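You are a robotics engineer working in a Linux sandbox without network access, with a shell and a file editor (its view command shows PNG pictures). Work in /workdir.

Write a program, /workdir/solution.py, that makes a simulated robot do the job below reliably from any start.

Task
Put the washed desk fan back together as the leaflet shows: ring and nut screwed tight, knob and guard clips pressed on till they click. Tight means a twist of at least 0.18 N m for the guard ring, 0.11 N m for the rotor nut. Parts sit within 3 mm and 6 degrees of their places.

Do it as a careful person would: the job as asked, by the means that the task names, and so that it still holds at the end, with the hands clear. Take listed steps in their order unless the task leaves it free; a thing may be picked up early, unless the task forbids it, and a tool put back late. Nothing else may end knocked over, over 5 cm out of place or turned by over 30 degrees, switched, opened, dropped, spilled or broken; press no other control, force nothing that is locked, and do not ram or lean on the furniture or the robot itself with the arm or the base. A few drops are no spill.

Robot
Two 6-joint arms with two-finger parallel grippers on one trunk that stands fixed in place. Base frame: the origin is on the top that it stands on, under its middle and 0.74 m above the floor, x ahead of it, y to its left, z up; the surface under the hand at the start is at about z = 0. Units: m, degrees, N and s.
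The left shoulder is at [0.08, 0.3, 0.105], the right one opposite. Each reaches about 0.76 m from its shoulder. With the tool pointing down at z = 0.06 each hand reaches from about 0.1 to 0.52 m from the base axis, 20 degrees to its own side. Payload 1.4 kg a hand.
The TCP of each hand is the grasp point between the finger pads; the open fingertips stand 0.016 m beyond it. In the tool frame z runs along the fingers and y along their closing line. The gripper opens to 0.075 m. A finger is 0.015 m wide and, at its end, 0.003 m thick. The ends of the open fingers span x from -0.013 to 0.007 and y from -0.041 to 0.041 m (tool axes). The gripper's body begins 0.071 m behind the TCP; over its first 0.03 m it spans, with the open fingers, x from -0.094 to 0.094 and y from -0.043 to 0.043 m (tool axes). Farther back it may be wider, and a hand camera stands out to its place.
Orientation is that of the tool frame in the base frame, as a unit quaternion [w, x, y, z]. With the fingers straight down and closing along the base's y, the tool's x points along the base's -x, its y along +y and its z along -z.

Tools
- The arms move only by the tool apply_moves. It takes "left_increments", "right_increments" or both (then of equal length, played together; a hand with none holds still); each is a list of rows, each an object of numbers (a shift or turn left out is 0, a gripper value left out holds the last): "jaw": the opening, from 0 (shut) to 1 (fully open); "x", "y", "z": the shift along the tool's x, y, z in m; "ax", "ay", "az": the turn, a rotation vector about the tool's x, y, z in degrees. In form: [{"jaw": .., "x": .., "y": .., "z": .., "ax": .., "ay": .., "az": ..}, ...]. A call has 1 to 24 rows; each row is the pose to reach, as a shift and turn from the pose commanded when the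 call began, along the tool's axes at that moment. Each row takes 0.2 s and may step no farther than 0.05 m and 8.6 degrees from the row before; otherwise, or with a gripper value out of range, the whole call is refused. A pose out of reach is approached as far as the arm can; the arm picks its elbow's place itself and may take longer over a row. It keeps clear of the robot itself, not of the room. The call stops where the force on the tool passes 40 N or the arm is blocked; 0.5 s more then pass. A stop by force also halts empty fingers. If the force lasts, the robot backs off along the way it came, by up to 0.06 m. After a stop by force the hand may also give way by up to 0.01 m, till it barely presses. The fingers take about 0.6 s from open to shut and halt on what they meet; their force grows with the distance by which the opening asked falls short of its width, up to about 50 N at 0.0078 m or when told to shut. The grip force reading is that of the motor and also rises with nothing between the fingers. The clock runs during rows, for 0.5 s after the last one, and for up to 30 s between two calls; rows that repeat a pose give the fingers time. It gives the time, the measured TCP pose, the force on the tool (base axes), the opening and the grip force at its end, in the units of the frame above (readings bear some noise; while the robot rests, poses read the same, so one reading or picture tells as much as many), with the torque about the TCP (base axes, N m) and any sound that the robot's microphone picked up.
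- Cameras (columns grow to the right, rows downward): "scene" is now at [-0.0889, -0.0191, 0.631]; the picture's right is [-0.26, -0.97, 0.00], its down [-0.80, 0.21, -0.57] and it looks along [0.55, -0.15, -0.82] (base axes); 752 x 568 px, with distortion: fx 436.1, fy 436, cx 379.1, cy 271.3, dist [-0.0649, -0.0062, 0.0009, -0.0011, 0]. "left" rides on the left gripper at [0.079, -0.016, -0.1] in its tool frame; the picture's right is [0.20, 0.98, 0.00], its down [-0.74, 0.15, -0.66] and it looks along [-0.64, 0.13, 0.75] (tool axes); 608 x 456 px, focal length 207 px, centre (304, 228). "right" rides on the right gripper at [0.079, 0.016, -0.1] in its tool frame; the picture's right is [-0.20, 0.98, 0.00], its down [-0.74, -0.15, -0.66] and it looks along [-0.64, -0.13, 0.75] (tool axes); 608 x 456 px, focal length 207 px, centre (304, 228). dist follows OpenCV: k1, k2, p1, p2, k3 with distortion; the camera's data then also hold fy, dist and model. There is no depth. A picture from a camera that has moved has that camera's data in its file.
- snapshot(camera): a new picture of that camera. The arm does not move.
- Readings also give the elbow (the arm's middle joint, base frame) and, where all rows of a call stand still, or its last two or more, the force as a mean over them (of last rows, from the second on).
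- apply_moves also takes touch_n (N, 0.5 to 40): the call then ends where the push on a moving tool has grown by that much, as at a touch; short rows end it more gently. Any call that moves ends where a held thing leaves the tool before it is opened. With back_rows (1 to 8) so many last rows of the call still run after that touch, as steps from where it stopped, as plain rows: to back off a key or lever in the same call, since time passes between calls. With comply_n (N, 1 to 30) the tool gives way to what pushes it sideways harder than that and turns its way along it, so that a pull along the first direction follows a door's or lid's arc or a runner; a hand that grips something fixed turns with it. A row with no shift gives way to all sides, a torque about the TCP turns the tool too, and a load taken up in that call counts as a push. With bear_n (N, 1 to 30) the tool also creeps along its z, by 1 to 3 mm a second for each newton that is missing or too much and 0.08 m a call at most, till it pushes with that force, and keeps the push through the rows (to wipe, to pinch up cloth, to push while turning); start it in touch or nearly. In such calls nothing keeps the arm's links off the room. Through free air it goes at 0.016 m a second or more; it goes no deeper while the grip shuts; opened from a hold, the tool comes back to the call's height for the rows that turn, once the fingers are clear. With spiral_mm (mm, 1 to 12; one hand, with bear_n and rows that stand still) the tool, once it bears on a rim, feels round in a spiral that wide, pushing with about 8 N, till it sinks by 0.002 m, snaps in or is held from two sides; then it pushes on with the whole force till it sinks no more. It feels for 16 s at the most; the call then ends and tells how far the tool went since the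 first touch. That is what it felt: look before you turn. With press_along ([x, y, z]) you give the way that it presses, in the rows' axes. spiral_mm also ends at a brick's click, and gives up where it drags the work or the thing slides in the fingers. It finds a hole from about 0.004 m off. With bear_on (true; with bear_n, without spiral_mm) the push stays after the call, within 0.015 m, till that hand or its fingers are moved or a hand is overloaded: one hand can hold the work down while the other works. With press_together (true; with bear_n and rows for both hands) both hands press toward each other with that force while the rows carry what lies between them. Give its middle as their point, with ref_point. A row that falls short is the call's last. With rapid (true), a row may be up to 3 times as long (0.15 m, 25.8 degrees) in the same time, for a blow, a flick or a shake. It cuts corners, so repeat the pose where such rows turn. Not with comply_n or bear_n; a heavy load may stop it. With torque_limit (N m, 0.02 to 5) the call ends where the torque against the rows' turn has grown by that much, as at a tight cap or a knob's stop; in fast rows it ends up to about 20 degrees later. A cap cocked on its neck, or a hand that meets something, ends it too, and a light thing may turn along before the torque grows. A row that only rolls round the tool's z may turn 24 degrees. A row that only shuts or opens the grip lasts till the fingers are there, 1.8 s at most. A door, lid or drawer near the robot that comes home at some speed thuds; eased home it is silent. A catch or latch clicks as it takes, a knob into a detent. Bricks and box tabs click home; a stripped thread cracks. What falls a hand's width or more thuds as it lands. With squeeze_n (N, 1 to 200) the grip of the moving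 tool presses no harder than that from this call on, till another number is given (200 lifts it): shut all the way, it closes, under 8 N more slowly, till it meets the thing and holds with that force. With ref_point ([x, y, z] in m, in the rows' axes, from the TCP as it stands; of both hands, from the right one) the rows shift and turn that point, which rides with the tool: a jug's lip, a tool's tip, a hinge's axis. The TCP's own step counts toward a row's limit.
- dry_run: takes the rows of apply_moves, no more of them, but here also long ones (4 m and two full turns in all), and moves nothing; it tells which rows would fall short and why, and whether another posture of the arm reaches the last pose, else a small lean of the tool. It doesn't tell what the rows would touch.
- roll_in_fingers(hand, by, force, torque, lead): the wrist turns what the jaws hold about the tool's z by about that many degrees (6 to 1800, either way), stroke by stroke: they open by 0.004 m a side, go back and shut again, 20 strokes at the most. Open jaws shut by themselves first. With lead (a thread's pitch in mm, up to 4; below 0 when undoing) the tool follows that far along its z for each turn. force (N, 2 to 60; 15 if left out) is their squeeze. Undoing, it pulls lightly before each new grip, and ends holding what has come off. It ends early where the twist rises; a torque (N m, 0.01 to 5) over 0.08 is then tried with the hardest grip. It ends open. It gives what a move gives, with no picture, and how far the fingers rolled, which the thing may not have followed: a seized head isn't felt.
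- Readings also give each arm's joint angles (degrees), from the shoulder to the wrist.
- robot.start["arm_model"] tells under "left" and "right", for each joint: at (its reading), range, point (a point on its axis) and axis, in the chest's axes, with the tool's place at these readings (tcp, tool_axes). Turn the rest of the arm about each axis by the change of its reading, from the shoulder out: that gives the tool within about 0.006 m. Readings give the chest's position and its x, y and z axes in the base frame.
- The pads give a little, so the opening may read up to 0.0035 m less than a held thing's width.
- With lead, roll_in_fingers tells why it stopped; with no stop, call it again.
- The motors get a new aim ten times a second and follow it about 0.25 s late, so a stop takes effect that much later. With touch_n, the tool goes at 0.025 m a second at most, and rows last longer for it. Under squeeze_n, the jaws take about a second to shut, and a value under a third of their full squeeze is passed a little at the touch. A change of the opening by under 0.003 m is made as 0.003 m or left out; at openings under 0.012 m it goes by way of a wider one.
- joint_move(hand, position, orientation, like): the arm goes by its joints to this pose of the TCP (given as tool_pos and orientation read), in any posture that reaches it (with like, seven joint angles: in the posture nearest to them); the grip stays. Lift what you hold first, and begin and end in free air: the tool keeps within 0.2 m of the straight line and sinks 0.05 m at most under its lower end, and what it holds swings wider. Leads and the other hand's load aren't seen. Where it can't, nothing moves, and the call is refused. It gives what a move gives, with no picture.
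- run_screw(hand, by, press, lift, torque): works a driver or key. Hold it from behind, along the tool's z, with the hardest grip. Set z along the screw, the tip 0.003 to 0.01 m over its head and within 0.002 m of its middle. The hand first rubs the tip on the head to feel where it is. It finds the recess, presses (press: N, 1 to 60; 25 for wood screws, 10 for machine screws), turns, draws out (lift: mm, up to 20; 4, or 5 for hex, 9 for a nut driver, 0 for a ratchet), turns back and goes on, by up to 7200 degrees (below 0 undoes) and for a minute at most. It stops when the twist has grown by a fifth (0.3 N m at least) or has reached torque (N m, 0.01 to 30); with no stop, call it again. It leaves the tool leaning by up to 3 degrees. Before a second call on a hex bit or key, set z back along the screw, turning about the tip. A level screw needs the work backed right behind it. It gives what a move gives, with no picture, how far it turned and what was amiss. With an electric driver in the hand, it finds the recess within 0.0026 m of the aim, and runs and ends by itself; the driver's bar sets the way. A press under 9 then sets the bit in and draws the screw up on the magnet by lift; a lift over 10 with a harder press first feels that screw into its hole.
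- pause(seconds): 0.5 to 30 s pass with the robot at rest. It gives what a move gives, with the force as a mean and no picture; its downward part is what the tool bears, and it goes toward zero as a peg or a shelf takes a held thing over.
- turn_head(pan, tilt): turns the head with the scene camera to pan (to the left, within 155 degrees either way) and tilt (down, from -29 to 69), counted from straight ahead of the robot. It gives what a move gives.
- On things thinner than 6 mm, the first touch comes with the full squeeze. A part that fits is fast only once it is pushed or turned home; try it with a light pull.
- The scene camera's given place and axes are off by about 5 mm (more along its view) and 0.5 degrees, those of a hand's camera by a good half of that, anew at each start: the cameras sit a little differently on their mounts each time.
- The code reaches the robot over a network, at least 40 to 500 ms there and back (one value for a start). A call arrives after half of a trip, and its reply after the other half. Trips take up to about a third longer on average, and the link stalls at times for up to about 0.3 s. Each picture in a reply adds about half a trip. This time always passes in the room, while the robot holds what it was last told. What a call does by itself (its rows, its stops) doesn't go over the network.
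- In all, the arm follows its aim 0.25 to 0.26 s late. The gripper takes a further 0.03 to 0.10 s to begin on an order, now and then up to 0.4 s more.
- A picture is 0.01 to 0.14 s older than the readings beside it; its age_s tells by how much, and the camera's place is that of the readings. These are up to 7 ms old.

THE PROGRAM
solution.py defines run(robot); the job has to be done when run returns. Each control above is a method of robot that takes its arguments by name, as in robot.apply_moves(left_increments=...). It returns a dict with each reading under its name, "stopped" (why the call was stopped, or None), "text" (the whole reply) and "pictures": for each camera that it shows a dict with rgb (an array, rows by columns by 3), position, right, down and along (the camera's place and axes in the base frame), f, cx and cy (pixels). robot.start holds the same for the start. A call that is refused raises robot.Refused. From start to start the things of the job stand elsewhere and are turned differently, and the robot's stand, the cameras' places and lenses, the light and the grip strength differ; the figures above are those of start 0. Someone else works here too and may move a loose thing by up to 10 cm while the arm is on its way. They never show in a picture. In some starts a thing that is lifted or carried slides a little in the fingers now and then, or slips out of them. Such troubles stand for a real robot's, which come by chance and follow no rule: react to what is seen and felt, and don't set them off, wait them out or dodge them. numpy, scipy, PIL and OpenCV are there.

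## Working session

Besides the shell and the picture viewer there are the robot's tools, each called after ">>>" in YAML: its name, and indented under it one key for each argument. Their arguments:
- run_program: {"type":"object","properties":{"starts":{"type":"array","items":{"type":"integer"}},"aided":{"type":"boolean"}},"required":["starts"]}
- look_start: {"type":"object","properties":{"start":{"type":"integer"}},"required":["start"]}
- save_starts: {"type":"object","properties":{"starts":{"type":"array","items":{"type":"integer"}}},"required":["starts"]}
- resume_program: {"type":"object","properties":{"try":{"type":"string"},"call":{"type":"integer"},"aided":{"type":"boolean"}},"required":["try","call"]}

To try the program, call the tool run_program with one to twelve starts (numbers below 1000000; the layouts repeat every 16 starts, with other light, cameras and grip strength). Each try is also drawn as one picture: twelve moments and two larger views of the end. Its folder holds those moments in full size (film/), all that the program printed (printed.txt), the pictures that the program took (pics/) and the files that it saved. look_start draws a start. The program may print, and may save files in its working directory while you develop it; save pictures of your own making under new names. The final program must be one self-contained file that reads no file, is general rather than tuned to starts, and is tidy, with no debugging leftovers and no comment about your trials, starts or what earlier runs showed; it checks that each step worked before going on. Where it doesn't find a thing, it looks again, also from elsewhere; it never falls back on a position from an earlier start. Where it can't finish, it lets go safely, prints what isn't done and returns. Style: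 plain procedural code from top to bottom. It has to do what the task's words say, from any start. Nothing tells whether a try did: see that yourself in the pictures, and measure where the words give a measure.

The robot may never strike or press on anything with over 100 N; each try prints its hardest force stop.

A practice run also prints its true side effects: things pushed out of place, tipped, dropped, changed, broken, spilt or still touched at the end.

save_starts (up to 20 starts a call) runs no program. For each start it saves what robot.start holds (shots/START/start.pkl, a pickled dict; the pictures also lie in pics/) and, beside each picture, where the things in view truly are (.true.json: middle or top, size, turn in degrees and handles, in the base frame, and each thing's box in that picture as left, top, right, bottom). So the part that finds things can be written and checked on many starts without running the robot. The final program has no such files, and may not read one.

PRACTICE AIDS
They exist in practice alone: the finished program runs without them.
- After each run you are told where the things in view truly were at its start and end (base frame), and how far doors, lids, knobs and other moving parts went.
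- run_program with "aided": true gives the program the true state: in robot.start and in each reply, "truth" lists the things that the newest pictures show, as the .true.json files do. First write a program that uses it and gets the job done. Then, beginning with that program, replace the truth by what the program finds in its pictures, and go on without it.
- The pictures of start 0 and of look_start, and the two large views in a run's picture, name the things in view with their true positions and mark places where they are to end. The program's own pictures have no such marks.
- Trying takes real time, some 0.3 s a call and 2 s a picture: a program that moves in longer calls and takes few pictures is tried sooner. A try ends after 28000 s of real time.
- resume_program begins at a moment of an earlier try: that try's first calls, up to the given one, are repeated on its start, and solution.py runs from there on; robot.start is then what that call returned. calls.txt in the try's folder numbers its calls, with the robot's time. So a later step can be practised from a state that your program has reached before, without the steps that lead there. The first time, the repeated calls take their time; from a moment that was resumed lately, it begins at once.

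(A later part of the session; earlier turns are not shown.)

```bash
cd /workdir && cat src/e_fitting.py src/f_planning.py
```

```text
# ----------------------------------------------------------------- fitting
# A thing is a dict with its kind, its pose and its doubt: how far that pose may be off, along
# and about the base axes or those of its frame. Fitting moves things till their outlines lie on
# the pictures' edges.

RIGID, STEADY, LOOSE = (1e-6, 1e-6), (0.4 * MM, 0.08 * DEG), (3 * MM, 0.5 * DEG)    # how far a view may sway


def thing(kind, place, across=3 * MM, up=1.5 * MM, lean=0.3 * DEG, turn=2 * DEG):
    return dict(kind=kind, shape=SHAPES[kind], pose=place, doubt=np.array([across, across, up, lean, lean, turn]))


def colour_share(rgb, colour):
    """From 0 to 1, how much these pixels look like the colour."""
    r, g, b = np.moveaxis(np.log(np.asarray(rgb, np.float32) + 6), -1, 0)
    if colour == 'green':
        value = (np.minimum(g - r, g - b) - 0.05) / 0.08
    elif colour == 'orange':
        value = (r - g - 0.42) / 0.2
    else:
        value = np.minimum((r - g + 0.04) / 0.06, (0.33 - r + g) / 0.1)
    return np.clip(value + 0.5, 0, 1)


def blockers(view, things):
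    """The solids that may hide something in this view, each with its pose."""
    found = [(t['pose'], s) for t in things for s in t['shape']['solids']]
    for hand, (q, slack, opening) in view['arms'].items():
        if (hand, 'solids') not in view:
            view[hand, 'solids'] = gripper_solids(opening)
        own = view['pose'] @ inv(ARM[hand]['camera'] @ ARM[hand]['mount'])
        tool = own if hand == view['name'] else true_tool(hand, q, slack)
        found += [(tool, s) for s in view[hand, 'solids']]
    return found


def unhidden(eye, points, solids, own):
    """Whether each point is seen from the eye. Own names the solid whose outline it is part of."""
    seen = np.ones(len(points), bool)
    length = np.linalg.norm(points - eye, axis=1)
    ways = (points - eye) / length[:, None]
    for place, s in solids:
        centre = apply(place, s['centre']) - eye
        near = np.flatnonzero(seen & (centre @ centre - (ways @ centre) ** 2 < s['radius'] ** 2) & (own != id(s)))
        normals = s['planes'][:, :3] @ place[:3, :3].T
        rate = ways[near] @ normals.T
        cross = -(normals @ (eye - place[:3, 3]) + s['planes'][:, 3]) / np.where(np.abs(rate) < 1e-9, 1e-9, rate)
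        enter, leave = np.where(rate < 0, cross, 0).max(1), np.where(rate < 0, 9, cross).min(1)
        seen[near] = np.minimum(leave, length[near]) - enter < np.where(leave > length[near] - MM, 1.2 * MM, 0.)
    return seen


def outline_of(view, place, s, spacing):
    """Points and tangents round a solid's silhouette."""
    local = apply(inv(view['pose']) @ place, s['points'])
    if local[:, 2].min() < 0.005:
        return np.zeros((0, 2, 3))
    flat = local[:, :2] / local[:, 2:] * view['f']
    order = cv2.convexHull(flat.astype(np.float32), returnPoints=False).ravel()
    order = np.append(order, order[0])
    way = np.append(0, np.cumsum(np.linalg.norm(np.diff(flat[order], axis=0), axis=1) + 1e-9))
    stops = np.linspace(0, way[-1], int(np.clip(way[-1] / spacing, 12, 240)), endpoint=False)
    k = np.searchsorted(way, stops, 'right') - 1
    a, b = s['points'][order[k]], s['points'][order[k + 1]]
    points = a + (b - a) * ((stops - way[k]) / np.diff(way)[k])[:, None]
    return np.stack([points, (b - a) / np.linalg.norm(b - a, axis=1)[:, None]], 1)


def traces(view, item, solids, spacing=2.5):
    """The visible points of a thing's outlines, edges and wires, with their normals in the picture."""
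    form, place, eye = item['shape'], item['pose'], view['pose'][:3, 3]
    to_eye = apply(inv(place), eye) - form['edges'][:, 0]
    facing = np.einsum('nkj,nj->nk', form['edges'][:, 2:], to_eye / np.linalg.norm(to_eye, axis=1)[:, None]).max(1) > 0.05
    groups = [('edge', 0, form['edges'][facing, :2]), ('wire', 0, form['wires'])]
    groups += [(s['colour'], id(s), outline_of(view, place, s, spacing)) for s in form['solids'] if s['colour']]
    rows = np.vstack([g[2] for g in groups])
    sort, own = (np.repeat([g[k] for g in groups], [len(g[2]) for g in groups]) for k in (0, 1))
    points = apply(place, rows[:, 0])
    pixels = project(view, points)
    along = project(view, points + 1e-4 * rows[:, 1] @ place[:3, :3].T) - pixels
    along /= np.linalg.norm(along, axis=1)[:, None] + 1e-12
    depth = apply(inv(view['pose']), points)[:, 2]
    keep = inside(view, pixels, 3) & (depth > 0.02)
    keep[keep] = unhidden(eye, points[keep], solids, own[keep])
    last = len(keep) - 1 - np.unique(np.round(pixels[::-1] / 1.5) @ [1, 4096], return_index=True)[1]
    keep &= np.isin(np.arange(len(keep)), last) | (own != 0)
    return dict(local=rows[keep, 0], points=points[keep], pixels=pixels[keep], sort=sort[keep], own=own[keep],
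                normals=along[keep, ::-1] * [1, -1], scale=view['f'][0] / depth[keep])


def find_edges(view, trace, span):
    """For each traced point: how far along its normal the picture's edge lies, and how clear it is."""
    if 'smooth' not in view:
        view['smooth'] = cv2.GaussianBlur(view['rgb'].astype(np.float32), (0, 0), 0.6)
    steps = np.arange(-span - 4, span + 4.1, 0.5)
    line = trace['pixels'][:, None] + steps[:, None] * trace['normals'][:, None]
    sideways = trace['normals'][:, None, ::-1] * [1, -1]
    profile = sum(sample(view['smooth'], line + k * sideways) for k in (-1, 0, 1)) / 3
    shifted = lambda k: profile[:, 8 + k:len(steps) - 8 + k]
    level = np.sqrt(shifted(0).mean(2) + 25)
    strength = np.linalg.norm(shifted(1) - shifted(-1), axis=2) / level
    for colour in ('green', 'orange', 'cream'):
        rows = trace['sort'] == colour
        within, beyond = colour_share(shifted(-4)[rows], colour), colour_share(shifted(4)[rows], colour)
        strength[rows] *= (0.15 + 0.85 * within) * (1 - 0.4 * beyond * (colour != 'cream'))
    for k, rows in ((3, trace['scale'] < 1000), (5, trace['scale'] >= 1000)):
        rows = rows & (trace['sort'] == 'wire')
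        ridge = (2 * shifted(0) - shifted(k) - shifted(-k))[rows].mean(2)
        strength[rows] = np.maximum(ridge - 0.3 * np.abs(shifted(k) - shifted(-k))[rows].mean(2), 0) / level[rows]
    steps, before, here, after = steps[9:-9], strength[:, :-2], strength[:, 1:-1], strength[:, 2:]
    merit = np.sqrt(here) * ((here >= before) & (here > after)) * np.exp(-0.5 * (steps / (0.6 * span)) ** 2)
    rows, best = np.arange(len(merit)), merit.argmax(1)
    before, here, after = before[rows, best], here[rows, best], after[rows, best]
    offset = steps[best] + np.clip(0.25 * (after - before) / np.maximum(2 * here - before - after, 1e-6), -0.25, 0.25)
    return offset, np.clip((here - 0.25) / 0.9, 0, 1) * (merit[rows, best] > 0)


def right_colour(views, item, others):
    """How much of a small part's face has its colour in these views."""
    s = item['shape']['solids'][0]
    points, shares = apply(item['pose'], s['centre'] + 0.7 * (s['points'] - s['centre'])), [[1.]]
    for view in views:
        pixels = project(view, points)
        seen = inside(view, pixels) & unhidden(view['pose'][:3, 3], points, blockers(view, others), np.zeros(len(points)))
        shares.append(colour_share(sample(view['rgb'], pixels[None])[0], s['colour'])[seen])
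    return np.concatenate(shares).mean()


def leeway(item):
    """The six steps that the doubt stands for, as columns."""
    frame = item.get('frame', pose(item['pose'][:3, 3]))
    lever = np.block([[np.eye(3), skew(frame[:3, 3] - item['pose'][:3, 3])], [np.zeros((3, 3)), np.eye(3)]])
    return lever @ np.kron(np.eye(2), frame[:3, :3]) * item['doubt']


def fit(views, things, others=(), spans=(3, 2.2, 1.5, 1, 0.7), sways=None):
    """Refines the things' poses, and a little the views'. Each thing is told how well it fits: in all, at its lugs
    and in the last view.

    Bright things look a little larger than they are, so in each view each outline may swell or shrink."""
    views = [dict(view, doubt=np.repeat(sway, 3)) for view, sway in zip(views, sways or [STEADY] * len(views))]
    movers = list(things) + views
    first = [m['pose'] for m in movers]
    swell = np.zeros(len(things) * len(views))
    prior = block_diag(*[np.linalg.inv(s @ s.T) for s in map(leeway, movers)], np.eye(len(swell)) / 0.4 ** 2)
    for span in spans:
        rows, misses, weights, notes = [np.zeros((0, len(prior)))], [[]], [[]], [np.zeros((0, 3))]
        for v, view in enumerate(views):
            solids = blockers(view, list(things) + list(others))
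            for k, item in enumerate(things):
                trace = traces(view, item, solids)
                points = trace['points']
                if len(points) < 4:
                    continue
                pixels = round(np.clip(span * MM * np.median(trace['scale']), 2 + (span > 2), 12))
                offset, clarity = find_edges(view, trace, pixels)
                slope = np.stack([((project(view, points + e) - trace['pixels']) * trace['normals']).sum(1)
                                  for e in 1e-5 * np.eye(3)], 1) / 1e-5
                j = np.zeros((len(points), len(prior)))
                for m, sign in ((k, 1), (len(things) + v, -1)):
                    j[:, 6 * m:6 * m + 6] = sign * np.c_[slope, np.cross(points - movers[m]['pose'][:3, 3], slope)]
                outer = j[:, 6 * len(movers) + v * len(things) + k] = trace['own'] != 0
                rows, misses = rows + [j / pixels], misses + [(offset - outer * swell[v * len(things) + k]) / pixels]
                weights.append(clarity)
                notes.append(np.c_[np.tile([k, v], (len(points), 1)), np.linalg.norm(trace['local'][:, :2], axis=1)])
        j, miss, clarity, note = (np.concatenate(a) for a in (rows, misses, weights, notes))
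        drift = np.concatenate([gap(a, m['pose']) for a, m in zip(first, movers)] + [swell])
        step = np.zeros(len(prior))
        for width in (0.6, 0.4, 0.3, 0.3):
            weight = 5 * clarity / (1 + ((miss - j @ step) / width) ** 2) ** 2
            step = np.linalg.solve(j.T * weight @ j + prior, j.T * weight @ miss - prior @ drift)
        for k, mover in enumerate(movers):
            mover['pose'] = nudged(mover['pose'], step[6 * k:6 * k + 6])
        swell += step[6 * len(movers):]
    hit = (np.abs(miss - j @ step) < 0.4) * np.minimum(1, 3 * clarity)
    share = lambda chosen: hit[chosen].sum() / max(20, chosen.sum())
    owner, seer, radius = note.T
    for k, item in enumerate(things):
        item.update(fits=share(owner == k), lugs=share((owner == k) & (radius > 0.094)),
                    last=share((owner == k) & (seer == len(views) - 1)))
        if not item['shape']['folds']:
            item['fits'] *= min(1., 0.15 + 1.6 * right_colour(views, item, [t for t in (*things, *others) if t is not item]))
    return views


def edge_field(view, blur):
    """Per pixel, how surely an edge runs there and which way: the structure tensor, normalised."""
    if ('field', blur) not in view:
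        image = np.sqrt(cv2.GaussianBlur(view['rgb'].astype(np.float32), (0, 0), 0.7) + 15)
        gx, gy = (cv2.Sobel(image, cv2.CV_32F, *d) / 8 for d in ((1, 0), (0, 1)))
        parts = np.stack([(gx * gx - gy * gy).sum(2), 2 * (gx * gy).sum(2), (gx * gx + gy * gy).sum(2)], 2)
        parts = parts[..., :2] / (parts[..., 2:] + 0.3 ** 2)
        view['field', blur] = cv2.GaussianBlur(parts, (0, 0), blur)
    return view['field', blur]


def scores(view, item, steps, blur, others=()):
    """How well the thing's traces lie on edges of the picture after each of these steps."""
    trace = traces(view, item, blockers(view, [item, *others]))
    pick = np.unique(np.linspace(0, len(trace['points']) - 1, 300).astype(int))[:len(trace['points'])]
    if len(pick) < 8:
        return np.zeros(len(steps))
    arms, (nx, ny) = trace['points'][pick] - item['pose'][:3, 3], trace['normals'][pick].T
    pixels = project(view, trace['points'][pick] + steps[:, None, :3] + np.cross(steps[:, None, 3:], arms))
    field = sample(edge_field(view, blur), pixels) * inside(view, pixels)[..., None]
    return (field[..., 0] * (nx * nx - ny * ny) + field[..., 1] * 2 * nx * ny).mean(1)


def search(views, item, others=()):
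    """Moves the thing to the place within its doubt where it lies best on the pictures' edges."""
    draws = np.random.default_rng(0).standard_normal((600, 6)) @ leeway(item).T
    draws[0] = 0
    for size, blur in ((1., 3.), (0.4, 1.5), (0.15, 1.)):
        merit = sum(scores(view, item, draws * size, blur, others) for view in views)
        item['pose'] = nudged(item['pose'], size * draws[merit.argmax()])
    return item


# ---------------------------------------------------------------- planning
# The arms and their loads are balls; what stands on the table is upright posts.

FINGER_BALLS = np.array([(3.5, 1.5, 13.5, 2.5), (-3.5, 1.5, 13.5, 2.5), (4, 2, 9, 3), (-8, 2, 9.5, 3), (3, 3, 4, 4.5),
                         (-11.5, 3, 4, 4.5), (2, 4, -5, 6), (-8, 4, -5, 6), (-18, 4, -5, 6), (-1, 6, -20, 9), (-16, 6, -20, 9),
                         (-30, 6, -21, 9), (-4, 9, -42, 13), (-25, 9, -42, 13), (-47, 9, -42, 13)]) * MM
PALM_BALLS = np.array([*[(x, y, -80, 24) for x in (-10, -45, -80) for y in (-28, 0, 28)], (-44, 0, -115, 42),
                       (25, 0, -105, 18), (55, 0, -108, 18), (-75, 0, -170, 45)]) * MM
MAST = np.array([0, 0, 0.05, 0.7])
RIM = 0.011    # the height of the trays


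def part(kind):
    return next((t for t in WORLD if t['kind'] == kind), None)


def others_of(*things):
    return [t for t in WORLD if not any(t is u for u in things)]


def missing(kind):
    """How many parts of this kind are still to go on the body."""
    return (4 if kind == 'clip' else 1) - sum(t['kind'] == kind for t in FITTED)


def fan_shape():
    """The body with the parts on it. The rear guard has some play, so once that is on, it alone tells the turn."""
    form = SHAPES['body'] if missing('rear guard') else plain(SHAPES['body'], 0.01)
    for item in FITTED:
        shown = plain(item['shape'], {'knob': 0., 'rotor': 0.01}.get(item['kind'], 1.))
        form = joined(form, dict(plain(shown), solids=[]) if 'turned' in item else shown, item['seat'])
    return form


def other_hand(hand):
    return HANDS[hand == 'left']


def posts_of(things):
    rows = [MAST]
    for item in things:
        posts = item['shape']['posts']
        tops = apply(item['pose'], posts[:, [0, 1, 3]])
        grown = posts[:, 2] + (0.008 if lean_of(item['pose']) > 0.5 else 0)
        rows += list(np.c_[tops[:, :2], grown, np.maximum(tops[:, 2], item['pose'][2, 3] + posts[:, 2] * math.sin(lean_of(item['pose'])))])
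    return np.array(rows)


def hand_balls(hand, opening):
    finger = FINGER_BALLS + [0, opening / 2, 0, 0]
    return np.vstack([finger, finger * [1, -1, 1, 1], PALM_BALLS, [*ARM[hand]['camera'][:3, 3] + [0.006, 0, -0.005], 0.02]])


def load_balls(hand):
    load = ARM[hand]['load']
    if load is None:
        return np.zeros((0, 4))
    form = load['shape']
    points = np.vstack([form['edges'][::5, 0]] + [s['points'][::3] for s in form['solids']])
    points = points[::1 + len(points) // 90]
    return np.c_[apply(load['grip'], points), np.full(len(points), 2 * MM)]


def arm_balls(hand, q, carried):
    """The balls of an arm at these angles; carried are those that ride with the tool."""
    tool, points, _ = chain(hand, link_angles(hand, q))
    links = np.vstack([np.linspace(points[2], points[3], 5), (points[1] + 2 * points[2]) / 3])
    balls = np.vstack([np.c_[apply(tool, carried[:, :3]), carried[:, 3]], np.c_[links, np.full(len(links), 0.045)]])
    balls[:, :3] = apply(footing(hand), balls[:, :3])
    return balls


def surroundings(hand, ignore=()):
    """The posts, and the balls of the other arm and of both shoulders."""
    other = other_hand(hand)
    posts = np.vstack([posts_of(others_of(*ignore, *[ARM[h]['load'] for h in HANDS])), FLOOR['heaps']])
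    carried = np.vstack([hand_balls(other, finger_gap(other)), load_balls(other)])
    shoulders = [(*ARM[h]['point'][0, :2], z, radius) for h in HANDS for z, radius in ((0.04, 0.04), (0.105, 0.055))]
    return posts, np.vstack([arm_balls(other, ARM[other]['q'], carried), shoulders])


def post_room(balls, posts):
    """How far each ball's middle is from the nearest post."""
    across = np.linalg.norm(balls[:, None, :2] - posts[:, :2], axis=2) - posts[:, 2]
    above = balls[:, 2:3] - posts[:, 3]
    return (np.hypot(np.maximum(across, 0), np.maximum(above, 0)) + np.minimum(np.maximum(across, above), 0)).min(1, initial=1.)


def clearance(balls, posts, others, floor=RIM):
    """The least room round these balls. The floor counts for the small ones; the large ones stay above the trays."""
    x, y, z, radius = balls.T
    to_arm = (np.linalg.norm(balls[:, None, :3] - others[:, :3], axis=2) - others[:, 3]).min(1) - 0.01
    to_leaflet = (FLOOR['back'] - x) * 0.91 + np.minimum(z, 0.4) * 0.42
    to_sides = np.minimum(FLOOR['side']['left'] - y, FLOOR['side']['right'] + y)
    to_floor = z - np.where(radius > 7 * MM, RIM, floor)
    return float((np.minimum.reduce([post_room(balls, posts), to_arm, to_leaflet, to_sides, to_floor]) - radius).min())


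def roomy(hand, q, room=0.012):
    return q is not None and clearance(arm_balls(hand, q, hand_balls(hand, finger_gap(hand))), *surroundings(hand)) > room


def posture(hand, point, heading, tilt, offset=(0, 0, 0)):
    """Motor angles with this offset from the TCP at the point; the fingers lean farther out if they must."""
    for extra in range(0, 60, 3):
        axes = hand_axes(heading, tilt + extra * DEG)
        q = motor_angles(hand, pose(point - axes @ np.array(offset, float), axes))
        if margin(hand, q) > 3 * DEG:
            return q
    return None


def ways_out(hand, q):
    """Postures above this one, from which the arm may swing."""
    tool = true_tool(hand, q)
    place, side = tool[:3, 3], bearing(hand, tool[:3, 3])
    heading, tilt = heading_of(tool), tilt_of(tool)
    found = [q]
    for height in (0.12, 0.18, 0.24, 0.3, 0.36):
        if height > place[2] + 0.02:
            found.append(posture(hand, np.append(place[:2], height), side + wrap(heading - side) * (1 if height < 0.2 else 0.5), tilt))
    for height in (0.2, 0.28, 0.36):
        found.append(posture(hand, around(hand, side, min(0.22, reach(hand, place)), height), side, 0.3))
    return [q for q in found if q is not None]


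def route(hand, goal):
    """Corners of a path to these motor angles that keeps clear of everything, or None."""
    start, room = ARM[hand]['q'], surroundings(hand)
    carried = np.vstack([hand_balls(hand, finger_gap(hand)), load_balls(hand)])
    free = lambda q: clearance(arm_balls(hand, q, carried), *room)
    at_start, at_goal = free(start), free(goal)
    nodes = [ways_out(hand, start), ways_out(hand, goal)]
    length = lambda a, b: norm((a - b) * [0.4, 0.45, 0.35, 0.2, 0.15, 0.06])
    known = {}

    def passable(a, b, wide):
        key = a.tobytes(), b.tobytes(), wide
        if key not in known:
            steps = np.linspace(a, b, 2 + int(length(a, b) / 0.012))[1:]
            known[key] = all(free(q) > min(wide, at_start - 0.003 + 0.2 * length(q, start), at_goal - 0.003 + 0.2 * length(q, goal))
                             for q in steps[np.argsort(np.arange(len(steps)) % 4, kind='stable')])
        return known[key]

    ways = [[start, a, b, goal] for a in nodes[0] for b in nodes[1]]
    ways += [[start, a, c, d, b, goal] for a in nodes[0][1:3] for c in nodes[0][-3:] for d in nodes[1][-3:] for b in nodes[1][1:3]]
    ways.sort(key=lambda way: sum(map(length, way, way[1:])))
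    for wide in (0.025, 0.012):
        for way in ways:
            legs = [(a, b) for a, b in zip(way, way[1:]) if a is not b]
            if all(passable(a, b, wide) for a, b in legs):
                return [start] + [b for _, b in legs]
    return None


def travel(hand, goal):
    corners = route(hand, goal) if goal is not None else None
    return corners is not None and drive(hand, paced(hand, corners, 0.025 if ARM[hand]['load'] else 0.035), learn=True)


def parked(hand):
    """A posture out of the other arm's way, as far to the side as there is room."""
    for angle in np.radians((60, 45, 30, 15)) * (1 if hand == 'left' else -1):
        q = posture(hand, around(hand, angle, 0.19, 0.26), angle, 0.5)
        balls = arm_balls(hand, q, hand_balls(hand, FULL_GAP))
        if (np.abs(balls[:, 1]) + balls[:, 3]).max() < FLOOR['side'][hand] - 0.02:
            break
    return q


def park(hand):
    return norm(parked(hand) - ARM[hand]['q']) < 4 * DEG or travel(hand, parked(hand))
```

```bash
cd /workdir && cat src/g_survey.py
```

```text
# ------------------------------------------------------------------ survey
# A part is found where dots inside it show its colours and dots round it show table or tray.

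TRAY_FLOOR = 0.005
TONES = dict(wood=(0, 0), tray=(-0.23, 0.35), green=(-0.39, 0.17), orange=(0.24, -0.15), cream=(-0.125, 0.19),
             cloth=(0, 0.6))    # log red and log blue over green, beyond those of the table's wood
CELL = 0.003
GRID = np.stack(np.meshgrid(np.arange(0.08, 0.62, CELL), np.arange(-0.78, 0.78, CELL), [0.], indexing='ij'), -1)[:, :, 0]
TABLE = GRID.reshape(-1, 3)
BALL = np.array([(x, y, z) for x in (-1, 0, 1) for y in (-1, 0, 1) for z in (-1, 0, 1) if x or y or z], float)
BALL /= np.linalg.norm(BALL, axis=1)[:, None]


def dots(radius, z, count=8, angles=None):
    angles = np.arange(count) * 360 / count if angles is None else np.add.outer([0, 90, 180, 270], angles).ravel()
    return at_height(np.c_[np.cos(angles * DEG), np.sin(angles * DEG)] * radius, z)


def base_dots(inset, z):
    outline = base_outline(inset)
    corner = outline[(outline @ circle(1, count=12).T).argmax(0)]
    return at_height(np.vstack([corner, (corner + np.roll(corner, 1, 0)) / 2]), z)


LOOKS = {
    'body': [('green', dots(28, 18)), ('green', base_dots(8, 18)), ('green', dots(30, 100)), ('floor', base_dots(-14, 10))],
    'front guard': [('green', dots(16, 46)), ('cream', dots(88, 4, 20)), ('cream', dots(107, 3, angles=[43, 47])),
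                    ('floor', dots(102, 3, angles=[0, 25, 65]))],
    'rear guard': [('cream', dots(88, 45, 16)), ('cream', np.vstack([dots(22, 3, 4), dots(31, 3, angles=[45])])),
                   ('cream', dots(101, 46, angles=[43, 47])),
                   ('floor', np.vstack([dots(102, 45, angles=[0, 25, 65]), dots(7, 2, 4)]))],
    'rotor': [('green', dots(12, 28)), ('green', np.vstack([dots(60, 8, angles=[-10, 10, 30]), dots(35, 10, angles=[5])])),
              ('floor', np.vstack([dots(64, 8, angles=[55]), dots(90, 8, 12)]))],
    'ring': [('orange', dots(17.5, 9, 10)), ('floor', dots(32, 6, 12))],
    'nut': [('orange', np.vstack([dots(10, 12), dots(3, 12, 3)])), ('floor', dots(26, 10, 12))],
    'knob': [('cream', np.vstack([dots(8.5, 14), dots(3, 14, 3)])), ('floor', dots(23, 8, 12))],
    'clip': [('green', dots(4, 9, 6)), ('floor', dots(16, 7, 10))]}


def read_map(view, image, points):
    """The image's values where these points of the room are seen; nought where they are not."""
    local = apply(inv(view['pose']), np.reshape(points, (-1, 3)))
    pixels = to_pixels(view, local)
    seen = inside(view, pixels) & (local[:, 2] > 0.03)
    columns, rows = np.round(pixels * seen[:, None]).astype(int).T
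    return (image[rows, columns].T * seen).T.reshape(np.shape(points)[:-1] + image.shape[2:])


def blank_out(view, hulls):
    """Makes the view's colour maps silent on what the hulls of these sets of points cover."""
    covered = np.zeros(view['rgb'].shape[:2], np.uint8)
    for points in hulls:
        local = apply(inv(view['pose']), points)
        if local[:, 2].max() > 0.02:
            pixels = np.clip(to_pixels(view, np.maximum(local, [-9, -9, 0.02])), -9000, 9000)
            cv2.fillConvexPoly(covered, cv2.convexHull(np.int32(pixels)), 1)
    covered = cv2.dilate(covered, np.ones((3, 3))) > 0
    for image in view['maps'].values():
        image[covered] = 0


def arm_hulls(view):
    hulls = [apply(place, s['points']) for place, s in blockers(view, [])]
    for hand, (q, _, _) in view['arms'].items():
        tool, points, _ = chain(hand, link_angles(hand, q))
        joints = [points[0] * [1, 1, 0], *points[1:4], points[5], *apply(tool, [(-0.044, 0, -0.115), (0.07, 0, -0.11)])]
        if hand != view['name']:
            hulls += [np.vstack([a + 0.045 * BALL, b + 0.045 * BALL]) for a, b in zip(joints, joints[1:])]
    return hulls


def map_colours(view):
    """Notes in the view how much each pixel looks like each of the tones."""
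    log = np.log(cv2.GaussianBlur(view['rgb'].astype(np.float32), (0, 0), 0.7) + 6)
    tone = np.stack([log[..., 0] - log[..., 1], log[..., 2] - log[..., 1], log[..., 1]], -1)
    table = read_map(view, tone, TABLE[::23])
    table = table[(table[:, 0] > 0.08) & (table[:, 1] < -0.2)]
    tone -= np.median(table, 0) if len(table) > 30 else np.array([0.19, -0.3, 5.], np.float32)
    near = np.stack([-((tone[..., :2] - np.float32(t)) ** 2).sum(2) / (2 * 0.06 ** 2) for t in TONES.values()])
    near = np.exp(near - near.max(0))
    maps = view['maps'] = dict(zip(TONES, near / near.sum(0)))
    bright = np.clip((tone[..., 2] + 0.1) / 0.2, 0, 1)
    maps['cream'], maps['tray'] = (maps['cream'] + maps['tray']) * bright, maps['tray'] * (1 - bright)
    maps['floor'] = maps['wood'] + maps['tray']
    blank_out(view, arm_hulls(view))


def claim(views, item):
    form = item['shape']
    hulls = [s['points'] for s in form['solids']] + [np.vstack([form['edges'][:, 0], form['wires'][:, 0]])]
    for view in views:
        blank_out(view, [apply(item['pose'], points) for points in hulls])


def likeness(views, groups, places, yaw=0.):
    """How well the dots agree with the views, for a part at each of these places: from -1 to 1."""
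    total, weight = 0., 0.3
    for view in views:
        maps, votes = view['maps'], []
        for colour, points in groups:
            against = maps[groups[0][0] if colour == 'floor' else 'floor']
            votes.append(read_map(view, maps[colour] - against, places[:, None] + points @ rot(UP * yaw).T))
        heard = np.min([np.abs(v).mean(1) for v in votes], 0)
        total, weight = total + heard * np.mean([v.mean(1) for v in votes], 0), weight + heard
    return total / weight


def spot_part(views, kind):
    """The likeliest pose of a part of this kind on the table, and how likely it is."""
    groups, folds = LOOKS[kind], SHAPES[kind]['folds']
    places = TABLE + UP * (0. if kind == 'body' else 0.003)
    shows = sum(read_map(v, cv2.blur(v['maps'][groups[0][0]], (3, 3)), places + groups[0][1][0]) for v in views)
    places = places[(shows > 0.15) & (places[:, 0] < (0.52 if folds else 0.57))]
    if not len(places):
        return np.eye(4), 0.
    if folds:
        places = places[np.argsort(-likeness(views, groups[:2], places))[:1500 if kind == 'body' else 400]]
    yaws = np.arange(0, 360 / folds, 6 if folds == 4 else 10) * DEG if folds else [0.]
    merits = np.array([likeness(views, groups, places, yaw) for yaw in yaws])
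    for mistaken in (place for other, place in NOW['mistaken'] if other == kind):
        merits[:, np.linalg.norm(places[:, :2] - mistaken[:2], axis=1) < 0.025] *= 0.7
    turn, best = np.unravel_index(merits.argmax(), merits.shape)
    return upright(places[best] * [1, 1, 0], yaws[turn]), float(merits.max())


def map_floor(views):
    """Notes for each cell of the table how deep it lies within bare wood, a tray or cloth."""
    votes = np.stack([sum(read_map(v, v['maps'][tone], GRID + UP * 0.004) for v in views) for tone in ('wood', 'tray', 'cloth')])
    votes = ndimage.uniform_filter(votes, (1, 5, 5))
    nearest = ndimage.distance_transform_edt(votes.max(0) < 0.4, return_distances=False, return_indices=True)
    label = votes.argmax(0)[tuple(nearest)]
    cloth, trays = ndimage.binary_opening(label == 2, iterations=4), np.zeros(label.shape, np.uint8)
    patches, count = ndimage.label(ndimage.binary_opening(label == 1, np.ones((25, 25))))
    for k in range(1, count + 1):
        box = cv2.minAreaRect(np.int32(np.argwhere(patches == k)[:, ::-1]))
        cv2.fillConvexPoly(trays, np.int32(np.round(cv2.boxPoints(box))), 1)
    for tone, area in (('tray', trays > 0), ('cloth', cloth), ('wood', ~cloth & (trays == 0))):
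        FLOOR[tone] = CELL * ndimage.distance_transform_edt(area)
    cells = GRID[::8, ::8][FLOOR['cloth'][::8, ::8] > 0.015]
    FLOOR['heaps'] = np.c_[cells[:, :2], np.full(len(cells), 0.015), np.minimum(0.14, 2 * depth_in('cloth', cells))]


def depth_in(tone, points):
    cells = np.round((np.asarray(points)[..., :2] - GRID[0, 0, :2]) / CELL).astype(int)
    cells = np.clip(cells, 0, np.array(GRID.shape[:2]) - 1)
    return FLOOR[tone][cells[..., 0], cells[..., 1]]


def floor_height(point):
    return TRAY_FLOOR if depth_in('tray', point) > 0 else 0.


def map_rims(views, item):
    """Notes as posts where a tray's rim passes this part, from close views of it."""
    steps = np.arange(-0.075, 0.075, MM)
    cells = np.stack(np.meshgrid(steps, steps, [0.], indexing='ij'), -1)[:, :, 0] + item['pose'][:3, 3] * [1, 1, 0]
    for view in views:
        map_colours(view)
    claim(views, item)
    tray, wood = (np.array([[read_map(v, v['maps'][tone], cells + UP * z) for z in (0.002, RIM - 0.002)] for v in views])
                  for tone in ('tray', 'wood'))
    area = (tray.min(1).sum(0) > 0.5 + 2 * wood.max(1).sum(0)) & (depth_in('wood', cells) < 0.012)
    points = cells[ndimage.binary_opening(area, np.ones((7, 7)))][:, :2]
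    FLOOR['rims'] = np.zeros((0, 4))
    if len(points):
        sides = ConvexHull(points).equations
        beyond = (cells[..., :2] @ sides[:, :2].T + sides[:, 2]).max(-1)
        near = np.linalg.norm(cells - item['pose'][:3, 3], axis=-1) < 0.05
        rim = cells[(np.abs(beyond - 2.2 * MM) < 0.5 * MM) & near & (depth_in('tray', cells) < 0.018)]
        level = np.clip(underside(item, item['pose']) - floor_height(item['pose'][:3, 3]), 0, 3 * MM)
        FLOOR['rims'] = np.c_[rim[:, :2], np.full(len(rim), 2.5 * MM), np.full(len(rim), RIM + level)]


def find_parts(views, least):
    """Finds the loose parts in these views, and the body unless its place is sure; maps the floor round them."""
    for view in views:
        map_colours(view)
    found = [t for t in WORLD if t['kind'] == 'body' and t['fits'] > 0.3]
    for kind in LOOKS:
        if kind == 'body' and found:
            claim(views, found[0])
            continue
        for _ in range(missing(kind)):
            place, merit = spot_part(views, kind)
            if merit < (0.25 if SHAPES[kind]['folds'] else least):
                break
            found.append(dict(thing(kind, place), fits=0., merit=merit, shape=fan_shape() if kind == 'body' else SHAPES[kind]))
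            claim(views, found[-1])
    map_floor(views)
    for item in found:
        item['pose'][2, 3] = floor_height(item['pose'][:3, 3]) * (item['kind'] != 'body')
    WORLD[:] = found
    x, y, radius, _ = posts_of(found).T
    FLOOR['back'] = max(FLOOR['back'], min(0.56, (x + radius).max() + 0.015))
    for hand, sign in zip(HANDS, (1, -1)):
        FLOOR['side'][hand] = max(FLOOR['side'][hand], (sign * y + radius).max() + 0.13)


def look_round(angles, pans):
    """Views of the table from the hands, at these bearings outward, and from the head."""
    views = []
    for hand, sign in zip(HANDS, (DEG, -DEG)):
        for angle in angles:
            q = posture(hand, around(hand, angle * sign, 0.2, 0.24), angle * sign, 0.2)
            if roomy(hand, q) and travel(hand, q):
                views.append(look(hand))
        park(hand)
    for pan in pans:
        call('turn_head', pan=pan, tilt=58)
        views.append(look('scene'))
    return views


def seeing(views, item):
    """The views that show this thing, the sharpest first."""
    centre = raised(item['pose'], 0.03)[:3, 3]
    views = [v for v in views if inside(v, project(v, centre), 30) and apply(inv(v['pose']), centre)[2] > 0.05]
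    return sorted(views, key=lambda v: norm(centre - v['pose'][:3, 3]) / v['f'][0])


def survey():
    """Finds all parts; where one is not plain to see, it looks from more places."""
    views, fan = look_round((-20, 15, 45), (0,)), part('body')
    if fan and fan['fits']:
        fit_fan(seeing(views, fan)[:3], [STEADY] * 3)
    find_parts(views, 0.6)
    if len(WORLD) + len(FITTED) < 11:
        views += look_round((-45, 0, 30, 70), (35, -35))
        find_parts(views, 0.35)
    if FITTED and part('body') and not part('body')['fits']:
        fit_fan(seeing(views, part('body'))[:3], [STEADY] * 3)
```

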